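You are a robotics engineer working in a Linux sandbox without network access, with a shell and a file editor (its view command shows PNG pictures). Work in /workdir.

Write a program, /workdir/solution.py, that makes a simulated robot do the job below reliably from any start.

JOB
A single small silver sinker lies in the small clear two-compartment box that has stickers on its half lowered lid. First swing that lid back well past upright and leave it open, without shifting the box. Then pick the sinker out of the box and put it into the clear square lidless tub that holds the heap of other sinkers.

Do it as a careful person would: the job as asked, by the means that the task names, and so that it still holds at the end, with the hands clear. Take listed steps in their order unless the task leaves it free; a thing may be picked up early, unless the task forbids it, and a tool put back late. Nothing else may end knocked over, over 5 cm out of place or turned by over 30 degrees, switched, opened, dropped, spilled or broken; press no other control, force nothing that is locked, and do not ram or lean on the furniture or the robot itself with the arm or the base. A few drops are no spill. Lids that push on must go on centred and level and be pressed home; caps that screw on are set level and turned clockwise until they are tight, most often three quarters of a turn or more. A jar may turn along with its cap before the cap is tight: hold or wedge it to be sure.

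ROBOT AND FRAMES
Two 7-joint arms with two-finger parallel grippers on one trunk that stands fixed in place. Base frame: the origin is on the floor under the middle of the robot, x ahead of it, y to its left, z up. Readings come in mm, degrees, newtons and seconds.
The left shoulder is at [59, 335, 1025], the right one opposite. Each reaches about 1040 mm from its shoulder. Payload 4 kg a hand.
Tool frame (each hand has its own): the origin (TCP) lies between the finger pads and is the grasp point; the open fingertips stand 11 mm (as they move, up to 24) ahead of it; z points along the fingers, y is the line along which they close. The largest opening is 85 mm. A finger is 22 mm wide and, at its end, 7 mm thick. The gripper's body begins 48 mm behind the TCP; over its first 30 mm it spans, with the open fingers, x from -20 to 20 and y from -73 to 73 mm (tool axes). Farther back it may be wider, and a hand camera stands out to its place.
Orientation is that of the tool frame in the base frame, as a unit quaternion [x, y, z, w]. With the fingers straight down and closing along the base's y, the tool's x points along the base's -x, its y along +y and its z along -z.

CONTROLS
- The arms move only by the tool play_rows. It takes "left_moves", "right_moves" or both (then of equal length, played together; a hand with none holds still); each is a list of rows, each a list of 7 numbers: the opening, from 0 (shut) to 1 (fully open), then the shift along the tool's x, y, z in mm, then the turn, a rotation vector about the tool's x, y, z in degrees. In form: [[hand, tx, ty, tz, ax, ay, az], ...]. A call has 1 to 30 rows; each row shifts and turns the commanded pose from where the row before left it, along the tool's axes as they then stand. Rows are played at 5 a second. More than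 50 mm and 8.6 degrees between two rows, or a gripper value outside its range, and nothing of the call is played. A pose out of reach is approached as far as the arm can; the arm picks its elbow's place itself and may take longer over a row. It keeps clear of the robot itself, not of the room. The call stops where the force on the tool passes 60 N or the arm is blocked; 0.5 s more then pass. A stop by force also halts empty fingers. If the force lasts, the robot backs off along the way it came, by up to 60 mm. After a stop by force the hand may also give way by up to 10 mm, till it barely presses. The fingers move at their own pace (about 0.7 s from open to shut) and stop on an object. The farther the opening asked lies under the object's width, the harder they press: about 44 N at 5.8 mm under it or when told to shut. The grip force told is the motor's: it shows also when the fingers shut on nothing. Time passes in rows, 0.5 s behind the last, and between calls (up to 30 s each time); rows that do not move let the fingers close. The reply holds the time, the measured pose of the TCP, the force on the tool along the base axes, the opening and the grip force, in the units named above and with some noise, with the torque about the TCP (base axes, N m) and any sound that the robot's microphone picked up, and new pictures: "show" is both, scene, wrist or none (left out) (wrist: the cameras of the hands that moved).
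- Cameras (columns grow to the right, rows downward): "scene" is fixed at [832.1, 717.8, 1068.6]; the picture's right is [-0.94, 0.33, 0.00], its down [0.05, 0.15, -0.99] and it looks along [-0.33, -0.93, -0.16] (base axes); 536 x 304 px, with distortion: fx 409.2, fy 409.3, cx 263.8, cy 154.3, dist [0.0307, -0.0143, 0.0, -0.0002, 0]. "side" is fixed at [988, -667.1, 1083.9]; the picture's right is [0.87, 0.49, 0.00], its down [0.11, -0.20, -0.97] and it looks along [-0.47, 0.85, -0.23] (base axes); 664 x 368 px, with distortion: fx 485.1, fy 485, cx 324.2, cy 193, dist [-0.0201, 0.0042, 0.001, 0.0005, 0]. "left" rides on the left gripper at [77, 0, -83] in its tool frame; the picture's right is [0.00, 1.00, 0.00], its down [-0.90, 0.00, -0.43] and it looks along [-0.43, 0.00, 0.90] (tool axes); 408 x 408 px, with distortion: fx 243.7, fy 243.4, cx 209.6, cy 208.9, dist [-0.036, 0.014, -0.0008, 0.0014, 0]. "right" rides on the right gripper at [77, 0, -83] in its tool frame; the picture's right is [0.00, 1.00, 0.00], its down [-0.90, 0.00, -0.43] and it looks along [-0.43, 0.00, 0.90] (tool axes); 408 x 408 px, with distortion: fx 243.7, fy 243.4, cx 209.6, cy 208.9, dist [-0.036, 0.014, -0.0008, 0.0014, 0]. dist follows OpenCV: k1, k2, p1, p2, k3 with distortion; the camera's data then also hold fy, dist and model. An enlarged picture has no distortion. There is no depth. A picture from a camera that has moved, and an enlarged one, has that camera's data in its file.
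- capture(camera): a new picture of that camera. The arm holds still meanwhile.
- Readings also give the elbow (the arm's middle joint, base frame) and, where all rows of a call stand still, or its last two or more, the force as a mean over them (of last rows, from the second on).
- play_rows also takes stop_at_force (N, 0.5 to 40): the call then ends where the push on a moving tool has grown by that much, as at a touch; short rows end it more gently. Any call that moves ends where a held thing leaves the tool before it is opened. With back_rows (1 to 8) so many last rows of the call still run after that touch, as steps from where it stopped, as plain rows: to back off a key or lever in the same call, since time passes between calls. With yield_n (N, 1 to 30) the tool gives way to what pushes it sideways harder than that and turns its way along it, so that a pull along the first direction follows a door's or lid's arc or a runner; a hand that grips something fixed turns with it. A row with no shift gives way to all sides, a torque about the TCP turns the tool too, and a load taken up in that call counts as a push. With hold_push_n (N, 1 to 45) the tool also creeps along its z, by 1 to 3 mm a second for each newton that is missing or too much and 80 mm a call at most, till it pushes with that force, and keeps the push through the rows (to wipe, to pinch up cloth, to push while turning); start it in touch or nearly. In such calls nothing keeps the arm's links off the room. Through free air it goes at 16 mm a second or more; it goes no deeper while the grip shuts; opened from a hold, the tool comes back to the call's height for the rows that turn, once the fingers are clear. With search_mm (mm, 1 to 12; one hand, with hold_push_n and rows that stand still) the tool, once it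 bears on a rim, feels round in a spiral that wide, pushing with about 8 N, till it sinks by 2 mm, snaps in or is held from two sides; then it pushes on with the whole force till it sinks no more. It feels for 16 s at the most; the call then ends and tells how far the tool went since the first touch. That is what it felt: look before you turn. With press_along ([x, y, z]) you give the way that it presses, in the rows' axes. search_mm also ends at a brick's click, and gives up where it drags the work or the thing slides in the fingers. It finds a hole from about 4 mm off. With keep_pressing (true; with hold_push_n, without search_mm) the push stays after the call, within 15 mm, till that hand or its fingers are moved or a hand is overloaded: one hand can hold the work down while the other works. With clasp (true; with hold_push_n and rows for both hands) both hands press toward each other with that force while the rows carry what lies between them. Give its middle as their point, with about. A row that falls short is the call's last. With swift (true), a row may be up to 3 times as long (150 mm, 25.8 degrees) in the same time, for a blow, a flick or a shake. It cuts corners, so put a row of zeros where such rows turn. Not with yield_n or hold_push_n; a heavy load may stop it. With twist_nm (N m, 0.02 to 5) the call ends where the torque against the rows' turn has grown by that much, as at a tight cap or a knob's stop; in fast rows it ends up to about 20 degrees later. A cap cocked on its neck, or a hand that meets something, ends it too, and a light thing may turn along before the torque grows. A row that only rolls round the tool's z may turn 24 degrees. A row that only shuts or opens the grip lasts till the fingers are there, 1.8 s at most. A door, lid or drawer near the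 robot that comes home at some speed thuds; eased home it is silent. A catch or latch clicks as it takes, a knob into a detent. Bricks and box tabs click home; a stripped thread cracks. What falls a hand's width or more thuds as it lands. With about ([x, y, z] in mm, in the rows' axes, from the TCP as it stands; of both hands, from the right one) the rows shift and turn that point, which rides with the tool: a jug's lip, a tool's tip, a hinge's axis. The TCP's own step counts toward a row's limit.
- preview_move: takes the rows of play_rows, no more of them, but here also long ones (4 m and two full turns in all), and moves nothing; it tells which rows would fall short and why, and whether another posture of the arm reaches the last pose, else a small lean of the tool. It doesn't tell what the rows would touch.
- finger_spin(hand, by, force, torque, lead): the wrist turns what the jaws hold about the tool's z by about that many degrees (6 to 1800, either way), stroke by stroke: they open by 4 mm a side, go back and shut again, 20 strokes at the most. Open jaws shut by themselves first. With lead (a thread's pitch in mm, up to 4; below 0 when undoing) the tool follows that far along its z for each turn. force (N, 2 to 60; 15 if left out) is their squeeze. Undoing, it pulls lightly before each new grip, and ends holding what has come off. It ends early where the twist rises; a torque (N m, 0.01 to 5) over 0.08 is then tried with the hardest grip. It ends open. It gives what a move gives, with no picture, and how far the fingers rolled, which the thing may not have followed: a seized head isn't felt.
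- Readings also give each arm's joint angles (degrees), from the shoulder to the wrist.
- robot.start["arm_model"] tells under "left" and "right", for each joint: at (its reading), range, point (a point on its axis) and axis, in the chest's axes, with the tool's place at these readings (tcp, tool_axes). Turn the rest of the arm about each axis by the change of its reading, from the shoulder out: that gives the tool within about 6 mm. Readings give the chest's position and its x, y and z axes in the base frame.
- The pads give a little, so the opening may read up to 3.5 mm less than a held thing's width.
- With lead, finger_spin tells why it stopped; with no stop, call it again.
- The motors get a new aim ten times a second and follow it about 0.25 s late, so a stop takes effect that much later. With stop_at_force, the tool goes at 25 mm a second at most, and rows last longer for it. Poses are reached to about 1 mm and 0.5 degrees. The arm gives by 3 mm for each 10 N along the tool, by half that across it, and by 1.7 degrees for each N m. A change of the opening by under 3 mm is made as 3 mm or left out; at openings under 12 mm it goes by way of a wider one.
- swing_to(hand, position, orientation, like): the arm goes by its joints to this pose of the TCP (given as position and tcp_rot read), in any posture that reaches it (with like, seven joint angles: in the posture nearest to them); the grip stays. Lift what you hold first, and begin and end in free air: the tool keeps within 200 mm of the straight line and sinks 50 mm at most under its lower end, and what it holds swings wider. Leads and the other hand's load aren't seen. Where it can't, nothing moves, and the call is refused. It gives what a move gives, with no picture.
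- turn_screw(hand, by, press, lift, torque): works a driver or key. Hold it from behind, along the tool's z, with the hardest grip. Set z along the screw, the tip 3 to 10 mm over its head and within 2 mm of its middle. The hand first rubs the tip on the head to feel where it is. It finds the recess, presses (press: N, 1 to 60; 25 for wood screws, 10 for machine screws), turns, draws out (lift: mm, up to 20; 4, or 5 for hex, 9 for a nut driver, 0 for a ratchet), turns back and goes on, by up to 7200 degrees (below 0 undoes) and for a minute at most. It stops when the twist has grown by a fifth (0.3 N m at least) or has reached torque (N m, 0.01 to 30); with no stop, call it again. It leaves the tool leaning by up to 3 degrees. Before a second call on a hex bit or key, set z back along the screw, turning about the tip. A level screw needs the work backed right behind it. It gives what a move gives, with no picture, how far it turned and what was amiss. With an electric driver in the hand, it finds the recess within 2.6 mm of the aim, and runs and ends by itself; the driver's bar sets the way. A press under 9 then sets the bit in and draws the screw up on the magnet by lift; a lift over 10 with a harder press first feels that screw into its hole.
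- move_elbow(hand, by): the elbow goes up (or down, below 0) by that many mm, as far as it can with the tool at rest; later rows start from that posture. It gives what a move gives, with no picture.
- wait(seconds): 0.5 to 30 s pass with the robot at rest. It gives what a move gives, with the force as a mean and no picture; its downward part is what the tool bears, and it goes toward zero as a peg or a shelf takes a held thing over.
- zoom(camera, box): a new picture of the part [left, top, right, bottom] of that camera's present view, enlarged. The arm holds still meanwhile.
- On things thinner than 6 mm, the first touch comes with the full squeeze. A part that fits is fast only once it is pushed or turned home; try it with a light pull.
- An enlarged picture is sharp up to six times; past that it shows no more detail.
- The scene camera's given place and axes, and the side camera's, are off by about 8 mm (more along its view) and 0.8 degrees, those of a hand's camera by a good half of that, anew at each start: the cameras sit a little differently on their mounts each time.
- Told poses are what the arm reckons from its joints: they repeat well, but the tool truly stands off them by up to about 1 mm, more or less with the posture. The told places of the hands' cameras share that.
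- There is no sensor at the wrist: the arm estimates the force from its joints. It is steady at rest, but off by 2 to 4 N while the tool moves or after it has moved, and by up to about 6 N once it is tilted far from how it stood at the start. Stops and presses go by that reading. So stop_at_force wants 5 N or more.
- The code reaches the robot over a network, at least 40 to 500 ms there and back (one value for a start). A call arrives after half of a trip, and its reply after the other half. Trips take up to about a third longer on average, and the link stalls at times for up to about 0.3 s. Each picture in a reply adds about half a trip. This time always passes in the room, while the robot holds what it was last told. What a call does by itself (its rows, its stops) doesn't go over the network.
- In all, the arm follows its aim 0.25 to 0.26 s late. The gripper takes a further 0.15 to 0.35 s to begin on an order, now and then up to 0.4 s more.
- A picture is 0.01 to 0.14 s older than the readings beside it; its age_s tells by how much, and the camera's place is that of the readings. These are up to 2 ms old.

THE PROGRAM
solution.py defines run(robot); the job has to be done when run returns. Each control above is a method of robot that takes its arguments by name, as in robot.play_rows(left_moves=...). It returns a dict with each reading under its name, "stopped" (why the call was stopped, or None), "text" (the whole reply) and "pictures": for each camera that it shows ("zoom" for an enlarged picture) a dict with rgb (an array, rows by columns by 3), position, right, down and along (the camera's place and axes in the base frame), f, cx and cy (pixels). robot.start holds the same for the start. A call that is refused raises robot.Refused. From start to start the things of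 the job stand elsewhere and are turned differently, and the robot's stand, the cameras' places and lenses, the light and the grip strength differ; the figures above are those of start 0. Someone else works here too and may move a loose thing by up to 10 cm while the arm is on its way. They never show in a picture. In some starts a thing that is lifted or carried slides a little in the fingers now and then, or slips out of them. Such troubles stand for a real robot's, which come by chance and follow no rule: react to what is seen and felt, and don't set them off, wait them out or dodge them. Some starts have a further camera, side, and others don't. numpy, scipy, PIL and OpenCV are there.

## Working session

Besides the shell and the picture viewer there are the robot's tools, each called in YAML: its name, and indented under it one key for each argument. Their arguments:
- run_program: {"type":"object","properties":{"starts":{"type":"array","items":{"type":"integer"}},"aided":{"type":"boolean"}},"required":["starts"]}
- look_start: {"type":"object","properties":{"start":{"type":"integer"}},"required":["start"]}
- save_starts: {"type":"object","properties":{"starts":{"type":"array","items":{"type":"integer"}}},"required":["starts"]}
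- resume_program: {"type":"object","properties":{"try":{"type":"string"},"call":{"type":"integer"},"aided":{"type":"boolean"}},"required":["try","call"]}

Start 0 reads:
time: 0.0
left_position: [413.8, 200.3, 1084.0]
left_tcp_rot: [0.0, 1.0, 0.0, 0.0]
left_contact_force: [0.0, 0.0, 0.0]
left_ft_torque: [0.0, 0.0, 0.0]
left_finger_gap: 85.3
left_grip_force: 0.1
left_joint angles: [-10.5, 12.1, -38.0, 88.6, 7.5, 81.9, 152.1]
left_elbow: [142.1, 352.1, 1437.0]
right_position: [436.0, -146.2, 1071.8]
right_tcp_rot: [0.0, 1.0, 0.0, 0.0]
right_contact_force: [0.0, 0.0, 0.0]
right_ft_torque: [0.0, 0.0, 0.0]
right_finger_gap: 85.3
right_grip_force: 0.1
right_joint angles: [-2.4, 19.2, -40.1, 83.3, 12.3, 82.0, 142.1]
right_elbow: [193.8, -343.0, 1424.0]
chest position: [0.1, -0.0, 1024.6]
chest axes: [[1.0, -0.0002, 0.0], [0.0002, 1.0, 0.0], [0.0, 0.0, 1.0]]
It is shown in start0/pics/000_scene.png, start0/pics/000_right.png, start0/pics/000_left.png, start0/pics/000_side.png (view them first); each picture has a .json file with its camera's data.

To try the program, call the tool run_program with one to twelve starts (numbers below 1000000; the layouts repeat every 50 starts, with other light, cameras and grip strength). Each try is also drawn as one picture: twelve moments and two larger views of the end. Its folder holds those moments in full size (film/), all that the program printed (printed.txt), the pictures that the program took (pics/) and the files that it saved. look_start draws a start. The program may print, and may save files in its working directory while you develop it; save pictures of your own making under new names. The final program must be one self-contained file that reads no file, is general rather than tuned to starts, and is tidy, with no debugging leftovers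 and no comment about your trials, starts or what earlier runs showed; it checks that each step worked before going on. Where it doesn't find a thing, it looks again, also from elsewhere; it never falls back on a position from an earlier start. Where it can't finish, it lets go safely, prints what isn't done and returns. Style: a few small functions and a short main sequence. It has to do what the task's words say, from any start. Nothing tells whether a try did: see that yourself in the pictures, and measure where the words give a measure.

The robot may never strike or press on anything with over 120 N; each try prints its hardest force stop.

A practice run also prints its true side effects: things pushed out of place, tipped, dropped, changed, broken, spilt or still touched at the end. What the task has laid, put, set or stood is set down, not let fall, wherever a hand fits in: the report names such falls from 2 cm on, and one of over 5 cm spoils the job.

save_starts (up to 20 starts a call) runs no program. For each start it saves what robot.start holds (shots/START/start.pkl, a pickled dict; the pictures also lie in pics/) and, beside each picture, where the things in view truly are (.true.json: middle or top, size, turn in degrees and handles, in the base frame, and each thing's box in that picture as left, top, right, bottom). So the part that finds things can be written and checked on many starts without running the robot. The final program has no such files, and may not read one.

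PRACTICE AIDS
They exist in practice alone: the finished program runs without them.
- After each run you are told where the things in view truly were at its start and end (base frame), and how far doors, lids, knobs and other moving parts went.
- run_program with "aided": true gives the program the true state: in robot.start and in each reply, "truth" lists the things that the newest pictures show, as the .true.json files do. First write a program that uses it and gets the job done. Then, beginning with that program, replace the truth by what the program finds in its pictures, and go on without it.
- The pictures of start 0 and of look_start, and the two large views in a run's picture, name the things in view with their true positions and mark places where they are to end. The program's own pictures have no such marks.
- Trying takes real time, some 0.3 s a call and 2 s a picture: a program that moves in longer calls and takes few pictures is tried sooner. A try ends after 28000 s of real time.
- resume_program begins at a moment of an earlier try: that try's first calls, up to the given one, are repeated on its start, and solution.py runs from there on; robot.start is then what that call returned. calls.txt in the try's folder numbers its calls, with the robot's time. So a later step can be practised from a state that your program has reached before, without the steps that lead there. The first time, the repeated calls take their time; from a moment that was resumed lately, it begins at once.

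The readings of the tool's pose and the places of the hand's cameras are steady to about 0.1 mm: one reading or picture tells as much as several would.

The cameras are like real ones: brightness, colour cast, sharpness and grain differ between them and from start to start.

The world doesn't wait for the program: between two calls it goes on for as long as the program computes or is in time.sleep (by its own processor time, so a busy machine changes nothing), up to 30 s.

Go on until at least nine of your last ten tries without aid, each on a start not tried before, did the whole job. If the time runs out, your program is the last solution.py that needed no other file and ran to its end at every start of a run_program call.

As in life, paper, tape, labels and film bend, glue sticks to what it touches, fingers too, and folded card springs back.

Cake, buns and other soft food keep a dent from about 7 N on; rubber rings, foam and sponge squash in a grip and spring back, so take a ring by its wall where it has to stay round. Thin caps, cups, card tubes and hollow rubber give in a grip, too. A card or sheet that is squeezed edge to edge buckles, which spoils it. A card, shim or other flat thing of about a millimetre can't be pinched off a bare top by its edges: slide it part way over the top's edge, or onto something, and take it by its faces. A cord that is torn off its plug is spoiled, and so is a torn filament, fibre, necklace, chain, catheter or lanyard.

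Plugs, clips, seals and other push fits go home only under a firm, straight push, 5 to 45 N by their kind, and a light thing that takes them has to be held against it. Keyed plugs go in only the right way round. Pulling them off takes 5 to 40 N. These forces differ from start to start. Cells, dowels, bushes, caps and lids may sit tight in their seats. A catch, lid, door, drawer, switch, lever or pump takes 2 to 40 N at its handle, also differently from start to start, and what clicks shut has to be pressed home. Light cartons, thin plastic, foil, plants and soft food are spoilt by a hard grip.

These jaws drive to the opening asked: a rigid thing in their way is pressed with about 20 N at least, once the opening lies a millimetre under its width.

```bash
cd /workdir; ls -laR . | head -50; cat start0/pics/*.json; nproc; free -g; python3 -c "import cv2,scipy,numpy,sys;print(cv2.__version__,scipy.__version__,numpy.__version__,sys.version)"; pip list 2>/dev/null
```

```text
.:
total 16
drwxr-xr-x  4 agent agent 4096 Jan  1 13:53 .
drwxr-xr-x 22 root  root  4096 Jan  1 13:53 ..
drwxr-xr-x  2 agent agent 4096 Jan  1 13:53 pics
drwxr-xr-x  3 agent agent 4096 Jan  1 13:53 start0

./pics:
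total 8
drwxr-xr-x 2 agent agent 4096 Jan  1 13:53 .
drwxr-xr-x 4 agent agent 4096 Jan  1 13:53 ..

./start0:
total 12
drwxr-xr-x 3 agent agent 4096 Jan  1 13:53 .
drwxr-xr-x 4 agent agent 4096 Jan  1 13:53 ..
drwxr-xr-x 2 agent agent 4096 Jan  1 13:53 pics

./start0/pics:
total 996
drwxr-xr-x 2 agent agent   4096 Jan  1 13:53 .
drwxr-xr-x 3 agent agent   4096 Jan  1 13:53 ..
-rw-r--r-- 1 agent agent    271 Jan  1  1970 000_left.json
-rw-r--r-- 1 agent agent 255510 Jan  1  1970 000_left.png
-rw-r--r-- 1 agent agent    272 Jan  1  1970 000_right.json
-rw-r--r-- 1 agent agent 202402 Jan  1  1970 000_right.png
-rw-r--r-- 1 agent agent    271 Jan  1  1970 000_scene.json
-rw-r--r-- 1 agent agent 220909 Jan  1  1970 000_scene.png
-rw-r--r-- 1 agent agent    272 Jan  1  1970 000_side.json
-rw-r--r-- 1 agent agent 308115 Jan  1  1970 000_side.png
{"position": [337.2, 200.7, 1166.8], "right": [0.0016, 1.0, 0.0003], "down": [0.9031, -0.0015, 0.4295], "along": [0.4295, -0.0004, -0.9031], "f": 243.7, "cx": 209.6, "cy": 208.9, "fy": 243.4, "dist": [-0.036, 0.014, -0.0008, 0.0014, 0], "model": "radial", "age_s": 0.114}{"position": [359.3, -147.3, 1154.5], "right": [0.0017, 1.0, 0.0008], "down": [0.9031, -0.0019, 0.4296], "along": [0.4296, -0.0001, -0.9031], "f": 243.7, "cx": 209.6, "cy": 208.9, "fy": 243.4, "dist": [-0.036, 0.014, -0.0008, 0.0014, 0], "model": "radial", "age_s": 0.123}{"position": [832.1, 717.8, 1068.6], "right": [-0.9437, 0.3309, 0.0], "down": [0.0531, 0.1515, -0.987], "along": [-0.3266, -0.9314, -0.1605], "f": 409.2, "cx": 263.8, "cy": 154.3, "fy": 409.3, "dist": [0.0307, -0.0143, 0.0, -0.0002, 0], "model": "radial", "age_s": 0.108}{"position": [988.0, -667.1, 1083.9], "right": [0.8737, 0.4864, 0.0], "down": [0.1096, -0.197, -0.9743], "along": [-0.4739, 0.8512, -0.2254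], "f": 485.1, "cx": 324.2, "cy": 193.0, "fy": 485.0, "dist": [-0.0201, 0.0042, 0.001, 0.0005, 0], "model": "radial", "age_s": 0.135}2
               total        used        free      shared  buff/cache   available
Mem:               3           0           3           0           0           3
Swap:              0           0           0
4.12.0 1.16.1 2.3.5 3.13.15 (main, Aug  5 2026, 12:25:43) [GCC 15.3.0]
```

View /workdir/start0/pics/000_scene.png

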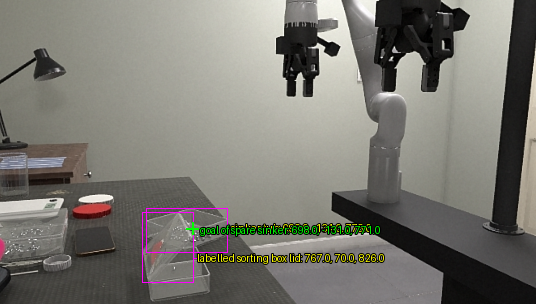

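View /workdir/start0/pics/000_right.png

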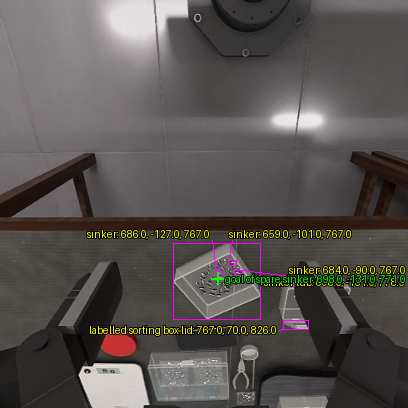

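View /workdir/start0/pics/000_left.png

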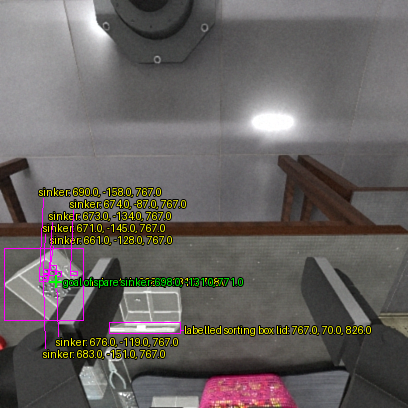

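View /workdir/start0/pics/000_side.png

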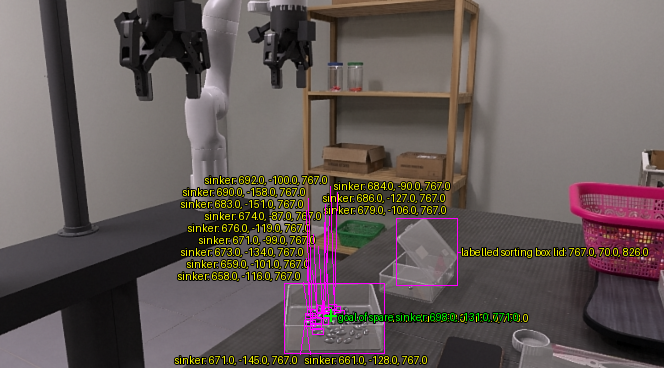

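save_starts:
  starts: [0,1,2,3,4,5,6,7,8,9,10,11,12,13,14,15,16,17,18,19]

```text
shots/0: start.pkl, pics/000_scene.true.json, pics/000_right.true.json, pics/000_left.true.json, pics/000_side.true.json
shots/1: start.pkl, pics/000_scene.true.json, pics/000_right.true.json, pics/000_left.true.json, pics/000_side.true.json
shots/2: start.pkl, pics/000_scene.true.json, pics/000_right.true.json, pics/000_left.true.json, pics/000_side.true.json
shots/3: start.pkl, pics/000_scene.true.json, pics/000_right.true.json, pics/000_left.true.json, pics/000_side.true.json
shots/4: start.pkl, pics/000_scene.true.json, pics/000_right.true.json, pics/000_left.true.json, pics/000_side.true.json
shots/5: start.pkl, pics/000_scene.true.json, pics/000_right.true.json, pics/000_left.true.json, pics/000_side.true.json
shots/6: start.pkl, pics/000_scene.true.json, pics/000_right.true.json, pics/000_left.true.json, pics/000_side.true.json
shots/7: start.pkl, pics/000_scene.true.json, pics/000_right.true.json, pics/000_left.true.json, pics/000_side.true.json
shots/8: start.pkl, pics/000_scene.true.json, pics/000_right.true.json, pics/000_left.true.json, pics/000_side.true.json
shots/9: start.pkl, pics/000_scene.true.json, pics/000_right.true.json, pics/000_left.true.json, pics/000_side.true.json
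shots/10: start.pkl, pics/000_scene.true.json, pics/000_right.true.json, pics/000_left.true.json, pics/000_side.true.json
shots/11: start.pkl, pics/000_scene.true.json, pics/000_right.true.json, pics/000_left.true.json, pics/000_side.true.json
shots/12: start.pkl, pics/000_scene.true.json, pics/000_right.true.json, pics/000_left.true.json, pics/000_side.true.json
shots/13: start.pkl, pics/000_scene.true.json, pics/000_right.true.json, pics/000_left.true.json, pics/000_side.true.json
shots/14: start.pkl, pics/000_scene.true.json, pics/000_right.true.json, pics/000_left.true.json, pics/000_side.true.json
shots/15: start.pkl, pics/000_scene.true.json, pics/000_right.true.json, pics/000_left.true.json, pics/000_side.true.json
shots/16: start.pkl, pics/000_scene.true.json, pics/000_right.true.json, pics/000_left.true.json, pics/000_side.true.json
shots/17: start.pkl, pics/000_scene.true.json, pics/000_right.true.json, pics/000_left.true.json, pics/000_side.true.json
shots/18: start.pkl, pics/000_scene.true.json, pics/000_right.true.json, pics/000_left.true.json, pics/000_side.true.json
shots/19: start.pkl, pics/000_scene.true.json, pics/000_right.true.json, pics/000_left.true.json, pics/000_side.true.json
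```

```bash
cd /workdir; ls -R shots/0 shots/1; for c in scene right left side; do echo == $c; cat shots/0/pics/000_$c.true.json; echo; done; python3 -c "
import pickle
s=pickle.load(open('shots/0/start.pkl','rb'))
for k,v in s.items():
    if k!='pictures': print(k,':',v)
for c,p in s['pictures'].items():
    print(c,{k:(v if k!='rgb' else v.shape) for k,v in p.items()})
"
```

```text
shots/0:
pics
start.pkl

shots/0/pics:
000_left.json
000_left.png
000_left.true.json
000_right.json
000_right.png
000_right.true.json
000_scene.json
000_scene.png
000_scene.true.json
000_side.json
000_side.png
000_side.true.json

shots/1:
pics
start.pkl

shots/1/pics:
000_left.json
000_left.png
000_left.true.json
000_right.json
000_right.png
000_right.true.json
000_scene.json
000_scene.png
000_scene.true.json
000_side.json
000_side.png
000_side.true.json
== scene
{"time_s": 0.0, "things": [{"name": "labelled sorting box lid", "centre": [767.0, 70.0, 826.0], "handles": [[732.0, 70.0, 857.0]], "moves": "turns", "axis": [0.0, 1.0, 0.0], "pivot": [796.0, 70.0, 790.0], "now": 44.9, "shut_open": [0.0, 182.0], "box": [142, 212, 193, 282]}, {"name": "sinker tub", "centre": [698.0, -131.0, 778.0], "size": [123.0, 126.0, 37.0], "yaw": -149.0, "tilt": 0, "foot_top_z": [760.0, 797.0], "box": [146, 208, 227, 252]}, {"name": "sinker", "centre": [658.0, -116.0, 767.0], "size": [14.0, 7.0, 7.0], "yaw": -166.0, "tilt": 0, "foot_top_z": [763.0, 770.0]}, {"name": "sinker", "centre": [661.0, -128.0, 767.0], "size": [14.0, 7.0, 7.0], "yaw": 12.0, "tilt": 0, "foot_top_z": [763.0, 770.0]}, {"name": "sinker", "centre": [659.0, -101.0, 767.0], "size": [14.0, 7.0, 7.0], "yaw": -67.0, "tilt": 0, "foot_top_z": [763.0, 770.0]}, {"name": "sinker", "centre": [671.0, -145.0, 767.0], "size": [14.0, 7.0, 7.0], "yaw": -167.0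, "tilt": 0, "foot_top_z": [763.0, 770.0]}, {"name": "sinker", "centre": [673.0, -134.0, 767.0], "size": [14.0, 7.0, 7.0], "yaw": 20.0, "tilt": 0, "foot_top_z": [763.0, 770.0]}, {"name": "sinker", "centre": [671.0, -99.0, 767.0], "size": [14.0, 7.0, 7.0], "yaw": 3.0, "tilt": 0, "foot_top_z": [763.0, 770.0]}, {"name": "sinker", "centre": [676.0, -119.0, 767.0], "size": [14.0, 7.0, 7.0], "yaw": -152.0, "tilt": 0, "foot_top_z": [763.0, 770.0]}, {"name": "sinker", "centre": [674.0, -87.0, 767.0], "size": [14.0, 7.0, 7.0], "yaw": -120.0, "tilt": 0, "foot_top_z": [763.0, 770.0]}, {"name": "sinker", "centre": [679.0, -106.0, 767.0], "size": [14.0, 7.0, 7.0], "yaw": 25.0, "tilt": 0, "foot_top_z": [763.0, 770.0]}, {"name": "sinker", "centre": [683.0, -151.0, 767.0], "size": [14.0, 7.0, 7.0], "yaw": 17.0, "tilt": 0, "foot_top_z": [763.0, 770.0]}, {"name": "sinker", "centre": [686.0, -127.0, 767.0], "size": [14.0, 7.0, 7.0], "yaw": -57.0, "tilt": 0, "foot_top_z": [763.0, 770.0]}, {"name": "sinker", "centre": [684.0, -90.0, 767.0], "size": [14.0, 7.0, 7.0], "yaw": 85.0, "tilt": 0, "foot_top_z": [763.0, 770.0]}, {"name": "sinker", "centre": [690.0, -158.0, 767.0], "size": [14.0, 7.0, 7.0], "yaw": 44.0, "tilt": 0, "foot_top_z": [763.0, 770.0]}, {"name": "sinker", "centre": [692.0, -100.0, 767.0], "size": [14.0, 7.0, 7.0], "yaw": -120.0, "tilt": 0, "foot_top_z": [763.0, 770.0]}]}
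== right
{"time_s": 0.0, "things": [{"name": "labelled sorting box lid", "centre": [767.0, 70.0, 826.0], "handles": [[732.0, 70.0, 857.0]], "moves": "turns", "axis": [0.0, 1.0, 0.0], "pivot": [796.0, 70.0, 790.0], "now": 44.9, "shut_open": [0.0, 182.0], "box": [283, 320, 308, 329]}, {"name": "sinker tub", "centre": [698.0, -131.0, 778.0], "size": [123.0, 126.0, 37.0], "yaw": -149.0, "tilt": 0, "foot_top_z": [760.0, 797.0], "box": [173, 243, 260, 319]}, {"name": "sinker", "centre": [658.0, -116.0, 767.0], "size": [14.0, 7.0, 7.0], "yaw": -166.0, "tilt": 0, "foot_top_z": [763.0, 770.0]}, {"name": "sinker", "centre": [661.0, -128.0, 767.0], "size": [14.0, 7.0, 7.0], "yaw": 12.0, "tilt": 0, "foot_top_z": [763.0, 770.0]}, {"name": "sinker", "centre": [659.0, -101.0, 767.0], "size": [14.0, 7.0, 7.0], "yaw": -67.0, "tilt": 0, "foot_top_z": [763.0, 770.0], "box": [229, 260, 236, 265]}, {"name": "sinker", "centre": [671.0, -145.0, 767.0], "size": [14.0, 7.0, 7.0], "yaw": -167.0, "tilt": 0, "foot_top_z": [763.0, 770.0]}, {"name": "sinker", "centre": [673.0, -134.0, 767.0], "size": [14.0, 7.0, 7.0], "yaw": 20.0, "tilt": 0, "foot_top_z": [763.0, 770.0]}, {"name": "sinker", "centre": [671.0, -99.0, 767.0], "size": [14.0, 7.0, 7.0], "yaw": 3.0, "tilt": 0, "foot_top_z": [763.0, 770.0]}, {"name": "sinker", "centre": [676.0, -119.0, 767.0], "size": [14.0, 7.0, 7.0], "yaw": -152.0, "tilt": 0, "foot_top_z": [763.0, 770.0]}, {"name": "sinker", "centre": [674.0, -87.0, 767.0], "size": [14.0, 7.0, 7.0], "yaw": -120.0, "tilt": 0, "foot_top_z": [763.0, 770.0]}, {"name": "sinker", "centre": [679.0, -106.0, 767.0], "size": [14.0, 7.0, 7.0], "yaw": 25.0, "tilt": 0, "foot_top_z": [763.0, 770.0]}, {"name": "sinker", "centre": [683.0, -151.0, 767.0], "size": [14.0, 7.0, 7.0], "yaw": 17.0, "tilt": 0,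 "foot_top_z": [763.0, 770.0]}, {"name": "sinker", "centre": [686.0, -127.0, 767.0], "size": [14.0, 7.0, 7.0], "yaw": -57.0, "tilt": 0, "foot_top_z": [763.0, 770.0], "box": [216, 271, 222, 276]}, {"name": "sinker", "centre": [684.0, -90.0, 767.0], "size": [14.0, 7.0, 7.0], "yaw": 85.0, "tilt": 0, "foot_top_z": [763.0, 770.0], "box": [234, 270, 242, 275]}, {"name": "sinker", "centre": [690.0, -158.0, 767.0], "size": [14.0, 7.0, 7.0], "yaw": 44.0, "tilt": 0, "foot_top_z": [763.0, 770.0]}, {"name": "sinker", "centre": [692.0, -100.0, 767.0], "size": [14.0, 7.0, 7.0], "yaw": -120.0, "tilt": 0, "foot_top_z": [763.0, 770.0]}]}
== left
{"time_s": 0.0, "things": [{"name": "labelled sorting box lid", "centre": [767.0, 70.0, 826.0], "handles": [[732.0, 70.0, 857.0]], "moves": "turns", "axis": [0.0, 1.0, 0.0], "pivot": [796.0, 70.0, 790.0], "now": 44.9, "shut_open": [0.0, 182.0], "box": [109, 322, 180, 333]}, {"name": "sinker tub", "centre": [698.0, -131.0, 778.0], "size": [123.0, 126.0, 37.0], "yaw": -149.0, "tilt": 0, "foot_top_z": [760.0, 797.0], "box": [4, 248, 83, 320]}, {"name": "sinker", "centre": [658.0, -116.0, 767.0], "size": [14.0, 7.0, 7.0], "yaw": -166.0, "tilt": 0, "foot_top_z": [763.0, 770.0]}, {"name": "sinker", "centre": [661.0, -128.0, 767.0], "size": [14.0, 7.0, 7.0], "yaw": 12.0, "tilt": 0, "foot_top_z": [763.0, 770.0], "box": [50, 265, 56, 270]}, {"name": "sinker", "centre": [659.0, -101.0, 767.0], "size": [14.0, 7.0, 7.0], "yaw": -67.0, "tilt": 0, "foot_top_z": [763.0, 770.0]}, {"name": "sinker", "centre": [671.0, -145.0, 767.0], "size": [14.0, 7.0, 7.0], "yaw": -167.0, "tilt": 0, "foot_top_z": [763.0, 770.0], "box": [43, 269, 48, 274]}, {"name": "sinker", "centre": [673.0, -134.0, 767.0], "size": [14.0, 7.0, 7.0], "yaw": 20.0, "tilt": 0, "foot_top_z": [763.0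, 770.0], "box": [49, 270, 55, 275]}, {"name": "sinker", "centre": [671.0, -99.0, 767.0], "size": [14.0, 7.0, 7.0], "yaw": 3.0, "tilt": 0, "foot_top_z": [763.0, 770.0]}, {"name": "sinker", "centre": [676.0, -119.0, 767.0], "size": [14.0, 7.0, 7.0], "yaw": -152.0, "tilt": 0, "foot_top_z": [763.0, 770.0], "box": [56, 271, 61, 276]}, {"name": "sinker", "centre": [674.0, -87.0, 767.0], "size": [14.0, 7.0, 7.0], "yaw": -120.0, "tilt": 0, "foot_top_z": [763.0, 770.0], "box": [70, 271, 77, 275]}, {"name": "sinker", "centre": [679.0, -106.0, 767.0], "size": [14.0, 7.0, 7.0], "yaw": 25.0, "tilt": 0, "foot_top_z": [763.0, 770.0]}, {"name": "sinker", "centre": [683.0, -151.0, 767.0], "size": [14.0, 7.0, 7.0], "yaw": 17.0, "tilt": 0, "foot_top_z": [763.0, 770.0], "box": [43, 273, 48, 279]}, {"name": "sinker", "centre": [686.0, -127.0, 767.0], "size": [14.0, 7.0, 7.0], "yaw": -57.0, "tilt": 0, "foot_top_z": [763.0, 770.0]}, {"name": "sinker", "centre": [684.0, -90.0, 767.0], "size": [14.0, 7.0, 7.0], "yaw": 85.0, "tilt": 0, "foot_top_z": [763.0, 770.0]}, {"name": "sinker", "centre": [690.0, -158.0, 767.0], "size": [14.0, 7.0, 7.0], "yaw": 44.0, "tilt": 0, "foot_top_z": [763.0, 770.0], "box": [39, 276, 47, 281]}, {"name": "sinker", "centre": [692.0, -100.0, 767.0], "size": [14.0, 7.0, 7.0], "yaw": -120.0, "tilt": 0, "foot_top_z": [763.0, 770.0]}]}
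== side
{"time_s": 0.0, "things": [{"name": "labelled sorting box lid", "centre": [767.0, 70.0, 826.0], "handles": [[732.0, 70.0, 857.0]], "moves": "turns", "axis": [0.0, 1.0, 0.0], "pivot": [796.0, 70.0, 790.0], "now": 44.9, "shut_open": [0.0, 182.0], "box": [396, 218, 457, 285]}, {"name": "sinker tub", "centre": [698.0, -131.0, 778.0], "size": [123.0, 126.0, 37.0], "yaw": -149.0, "tilt": 0, "foot_top_z": [760.0, 797.0], "box": [284, 283, 384, 353]}, {"name": "sinker", "centre": [658.0, -116.0, 767.0], "size": [14.0, 7.0, 7.0], "yaw": -166.0, "tilt": 0, "foot_top_z": [763.0, 770.0], "box": [307, 309, 317, 315]}, {"name": "sinker", "centre": [661.0, -128.0, 767.0], "size": [14.0, 7.0, 7.0], "yaw": 12.0, "tilt": 0, "foot_top_z": [763.0, 770.0], "box": [305, 313, 315, 318]}, {"name": "sinker", "centre": [659.0, -101.0, 767.0], "size": [14.0, 7.0, 7.0], "yaw": -67.0, "tilt": 0, "foot_top_z": [763.0, 770.0], "box": [316, 305, 321, 312]}, {"name": "sinker", "centre": [671.0, -145.0, 767.0], "size": [14.0, 7.0, 7.0], "yaw": -167.0, "tilt": 0, "foot_top_z": [763.0, 770.0], "box": [304, 320, 315, 326]}, {"name": "sinker", "centre": [673.0, -134.0, 767.0], "size": [14.0, 7.0, 7.0], "yaw": 20.0, "tilt": 0, "foot_top_z": [763.0, 770.0], "box": [310, 317, 321, 323]}, {"name": "sinker", "centre": [671.0, -99.0, 767.0], "size": [14.0, 7.0, 7.0], "yaw": 3.0, "tilt": 0, "foot_top_z": [763.0, 770.0], "box": [322, 307, 331, 312]}, {"name": "sinker", "centre": [676.0, -119.0, 767.0], "size": [14.0, 7.0, 7.0], "yaw": -152.0, "tilt": 0, "foot_top_z": [763.0, 770.0], "box": [317, 313, 328, 318]}, {"name": "sinker", "centre": [674.0, -87.0, 767.0], "size": [14.0, 7.0, 7.0], "yaw": -120.0, "tilt": 0, "foot_top_z": [763.0, 770.0], "box": [328, 304, 336, 309]}, {"name": "sinker", "centre": [679.0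, -106.0, 767.0], "size": [14.0, 7.0, 7.0], "yaw": 25.0, "tilt": 0, "foot_top_z": [763.0, 770.0], "box": [324, 310, 334, 316]}, {"name": "sinker", "centre": [683.0, -151.0, 767.0], "size": [14.0, 7.0, 7.0], "yaw": 17.0, "tilt": 0, "foot_top_z": [763.0, 770.0], "box": [310, 324, 321, 329]}, {"name": "sinker", "centre": [686.0, -127.0, 767.0], "size": [14.0, 7.0, 7.0], "yaw": -57.0, "tilt": 0, "foot_top_z": [763.0, 770.0], "box": [323, 317, 328, 324]}, {"name": "sinker", "centre": [684.0, -90.0, 767.0], "size": [14.0, 7.0, 7.0], "yaw": 85.0, "tilt": 0, "foot_top_z": [763.0, 770.0], "box": [334, 306, 340, 312]}, {"name": "sinker", "centre": [690.0, -158.0, 767.0], "size": [14.0, 7.0, 7.0], "yaw": 44.0, "tilt": 0, "foot_top_z": [763.0, 770.0], "box": [312, 328, 323, 334]}, {"name": "sinker", "centre": [692.0, -100.0, 767.0], "size": [14.0, 7.0, 7.0], "yaw": -120.0, "tilt": 0, "foot_top_z": [763.0, 770.0], "box": [334, 310, 344, 316]}]}
stopped : None
text : time: 0.0
left_position: [413.8, 200.3, 1084.0]
left_tcp_rot: [0.0, 1.0, 0.0, 0.0]
left_contact_force: [0.0, 0.0, 0.0]
left_ft_torque: [0.0, 0.0, 0.0]
left_finger_gap: 85.3
left_grip_force: 0.1
left_joint angles: [-10.5, 12.1, -38.0, 88.6, 7.5, 81.9, 152.1]
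left_elbow: [142.1, 352.1, 1437.0]
right_position: [436.0, -146.2, 1071.8]
right_tcp_rot: [0.0, 1.0, 0.0, 0.0]
right_contact_force: [0.0, 0.0, 0.0]
right_ft_torque: [0.0, 0.0, 0.0]
right_finger_gap: 85.3
right_grip_force: 0.1
right_joint angles: [-2.4, 19.2, -40.1, 83.3, 12.3, 82.0, 142.1]
right_elbow: [193.8, -343.0, 1424.0]
chest position: [0.1, -0.0, 1024.6]
chest axes: [[1.0, -0.0002, 0.0], [0.0002, 1.0, 0.0], [0.0, 0.0, 1.0]]
time : 0.0
left_position : [413.8, 200.3, 1084.0]
left_tcp_rot : [0.0, 1.0, 0.0, 0.0]
left_contact_force : [0.0, 0.0, 0.0]
left_ft_torque : [0.0, 0.0, 0.0]
left_finger_gap : 85.3
left_grip_force : 0.1
left_joint angles : [-10.5, 12.1, -38.0, 88.6, 7.5, 81.9, 152.1]
left_elbow : [142.1, 352.1, 1437.0]
right_position : [436.0, -146.2, 1071.8]
right_tcp_rot : [0.0, 1.0, 0.0, 0.0]
right_contact_force : [0.0, 0.0, 0.0]
right_ft_torque : [0.0, 0.0, 0.0]
right_finger_gap : 85.3
right_grip_force : 0.1
right_joint angles : [-2.4, 19.2, -40.1, 83.3, 12.3, 82.0, 142.1]
right_elbow : [193.8, -343.0, 1424.0]
chest position : [0.1, -0.0, 1024.6]
chest axes : [[1.0, -0.0002, 0.0], [0.0002, 1.0, 0.0], [0.0, 0.0, 1.0]]
arm_model : {'left': {'at': [-10.51, 12.1, -37.98, 88.57, 7.49, 81.89, 152.12], 'range': [[-175.0, 175.0], [-126.0, 126.0], [-175.0, 175.0], [2.0, 145.0], [-175.0, 175.0], [-117.0, 117.0], [-175.0, 175.0]], 'point': [[60.0, 330.0, -128.4], [59.0, 335.3, 0.0], [101.2, 349.6, 205.7], [141.7, 352.0, 412.2], [321.2, 249.7, 383.7], [413.8, 200.5, 368.8], [413.7, 200.4, 201.4]], 'axis': [[0.0, 0.0, -1.0], [-0.1823, 0.9832, 0.0], [0.206, 0.0382, 0.9778], [0.4479, 0.8847, -0.129], [0.8749, -0.4635, -0.1408], [0.4681, 0.8837, 0.0002], [0.0003, 0.0, -1.0]], 'slides': [False, False, False, False, False, False, False], 'tcp': [413.8, 200.4, 59.3], 'tool_axes':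 [[-1.0, 0.0005, -0.0003], [0.0005, 1.0, 0.0], [0.0003, 0.0, -1.0]]}, 'right': {'at': [-2.43, 19.16, -40.13, 83.28, 12.32, 81.99, 142.13], 'range': [[-175.0, 175.0], [-126.0, 126.0], [-175.0, 175.0], [2.0, 145.0], [-175.0, 175.0], [-117.0, 117.0], [-175.0, 175.0]], 'point': [[60.0, -330.0, -128.4], [59.8, -335.4, 0.0], [128.5, -344.7, 198.7], [193.8, -342.6, 398.8], [353.2, -210.9, 371.3], [435.9, -146.4, 356.6], [435.9, -146.2, 189.1]], 'axis': [[0.0, 0.0, 1.0], [0.0424, 0.9991, 0.0], [-0.3279, 0.0139, -0.9446], [-0.5758, 0.7897, 0.2115], [-0.7822, -0.6075, 0.1386], [-0.6134, 0.7898, 0.0001], [-0.0005, -0.0006, 1.0]], 'slides': [False, False, False, False, False, False, False], 'tcp': [436.0, -146.1, 47.1], 'tool_axes': [[-1.0, 0.0006, -0.0005], [0.0006, 1.0, 0.0006], [0.0005, 0.0006, -1.0]]}}
scene {'position': array([ 832.1,  717.8, 1068.6]), 'right': array([-0.9437,  0.3309,  0.    ]), 'down': array([ 0.0531,  0.1515, -0.987 ]), 'along': array([-0.3266, -0.9314, -0.1605]), 'f': 409.2, 'cx': 263.8, 'cy': 154.3, 'fy': 409.3, 'dist': array([ 0.0307, -0.0143,  0.    , -0.0002,  0.    ]), 'model': 'radial', 'age_s': 0.108, 'rgb': (304, 536, 3)}
right {'position': array([ 359.3, -147.3, 1154.5]), 'right': array([1.7e-03, 1.0e+00, 8.0e-04]), 'down': array([ 0.9031, -0.0019,  0.4296]), 'along': array([ 4.296e-01, -1.000e-04, -9.031e-01]), 'f': 243.7, 'cx': 209.6, 'cy': 208.9, 'fy': 243.4, 'dist': array([-0.036 ,  0.014 , -0.0008,  0.0014,  0.    ]), 'model': 'radial', 'age_s': 0.123, 'rgb': (408, 408, 3)}
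left {'position': array([ 337.2,  200.7, 1166.8]), 'right': array([1.6e-03, 1.0e+00, 3.0e-04]), 'down': array([ 0.9031, -0.0015,  0.4295]), 'along': array([ 4.295e-01, -4.000e-04, -9.031e-01]), 'f': 243.7, 'cx': 209.6, 'cy': 208.9, 'fy': 243.4, 'dist': array([-0.036 ,  0.014 , -0.0008,  0.0014,  0.    ]), 'model': 'radial', 'age_s': 0.114, 'rgb': (408, 408, 3)}
side {'position': array([ 988. , -667.1, 1083.9]), 'right': array([0.8737, 0.4864, 0.    ]), 'down': array([ 0.1096, -0.197 , -0.9743]), 'along': array([-0.4739,  0.8512, -0.2254]), 'f': 485.1, 'cx': 324.2, 'cy': 193.0, 'fy': 485.0, 'dist': array([-0.0201,  0.0042,  0.001 ,  0.0005,  0.    ]), 'model': 'radial', 'age_s': 0.135, 'rgb': (368, 664, 3)}
```

save_starts:
  starts: [20,21,22,23,24,25,26,27,28,29,30,31,32,33,34]

```text
shots/20: start.pkl, pics/000_scene.true.json, pics/000_right.true.json, pics/000_left.true.json, pics/000_side.true.json
shots/21: start.pkl, pics/000_scene.true.json, pics/000_right.true.json, pics/000_left.true.json, pics/000_side.true.json
shots/22: start.pkl, pics/000_scene.true.json, pics/000_right.true.json, pics/000_left.true.json, pics/000_side.true.json
shots/23: start.pkl, pics/000_scene.true.json, pics/000_right.true.json, pics/000_left.true.json, pics/000_side.true.json
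shots/24: start.pkl, pics/000_scene.true.json, pics/000_right.true.json, pics/000_left.true.json, pics/000_side.true.json
shots/25: start.pkl, pics/000_scene.true.json, pics/000_right.true.json, pics/000_left.true.json, pics/000_side.true.json
shots/26: start.pkl, pics/000_scene.true.json, pics/000_right.true.json, pics/000_left.true.json, pics/000_side.true.json
shots/27: start.pkl, pics/000_scene.true.json, pics/000_right.true.json, pics/000_left.true.json, pics/000_side.true.json
shots/28: start.pkl, pics/000_scene.true.json, pics/000_right.true.json, pics/000_left.true.json, pics/000_side.true.json
shots/29: start.pkl, pics/000_scene.true.json, pics/000_right.true.json, pics/000_left.true.json, pics/000_side.true.json
shots/30: start.pkl, pics/000_scene.true.json, pics/000_right.true.json, pics/000_left.true.json, pics/000_side.true.json
shots/31: start.pkl, pics/000_scene.true.json, pics/000_right.true.json, pics/000_left.true.json, pics/000_side.true.json
shots/32: start.pkl, pics/000_scene.true.json, pics/000_right.true.json, pics/000_left.true.json, pics/000_side.true.json
shots/33: start.pkl, pics/000_scene.true.json, pics/000_right.true.json, pics/000_left.true.json, pics/000_side.true.json
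shots/34: start.pkl, pics/000_scene.true.json, pics/000_right.true.json, pics/000_left.true.json, pics/000_side.true.json
```

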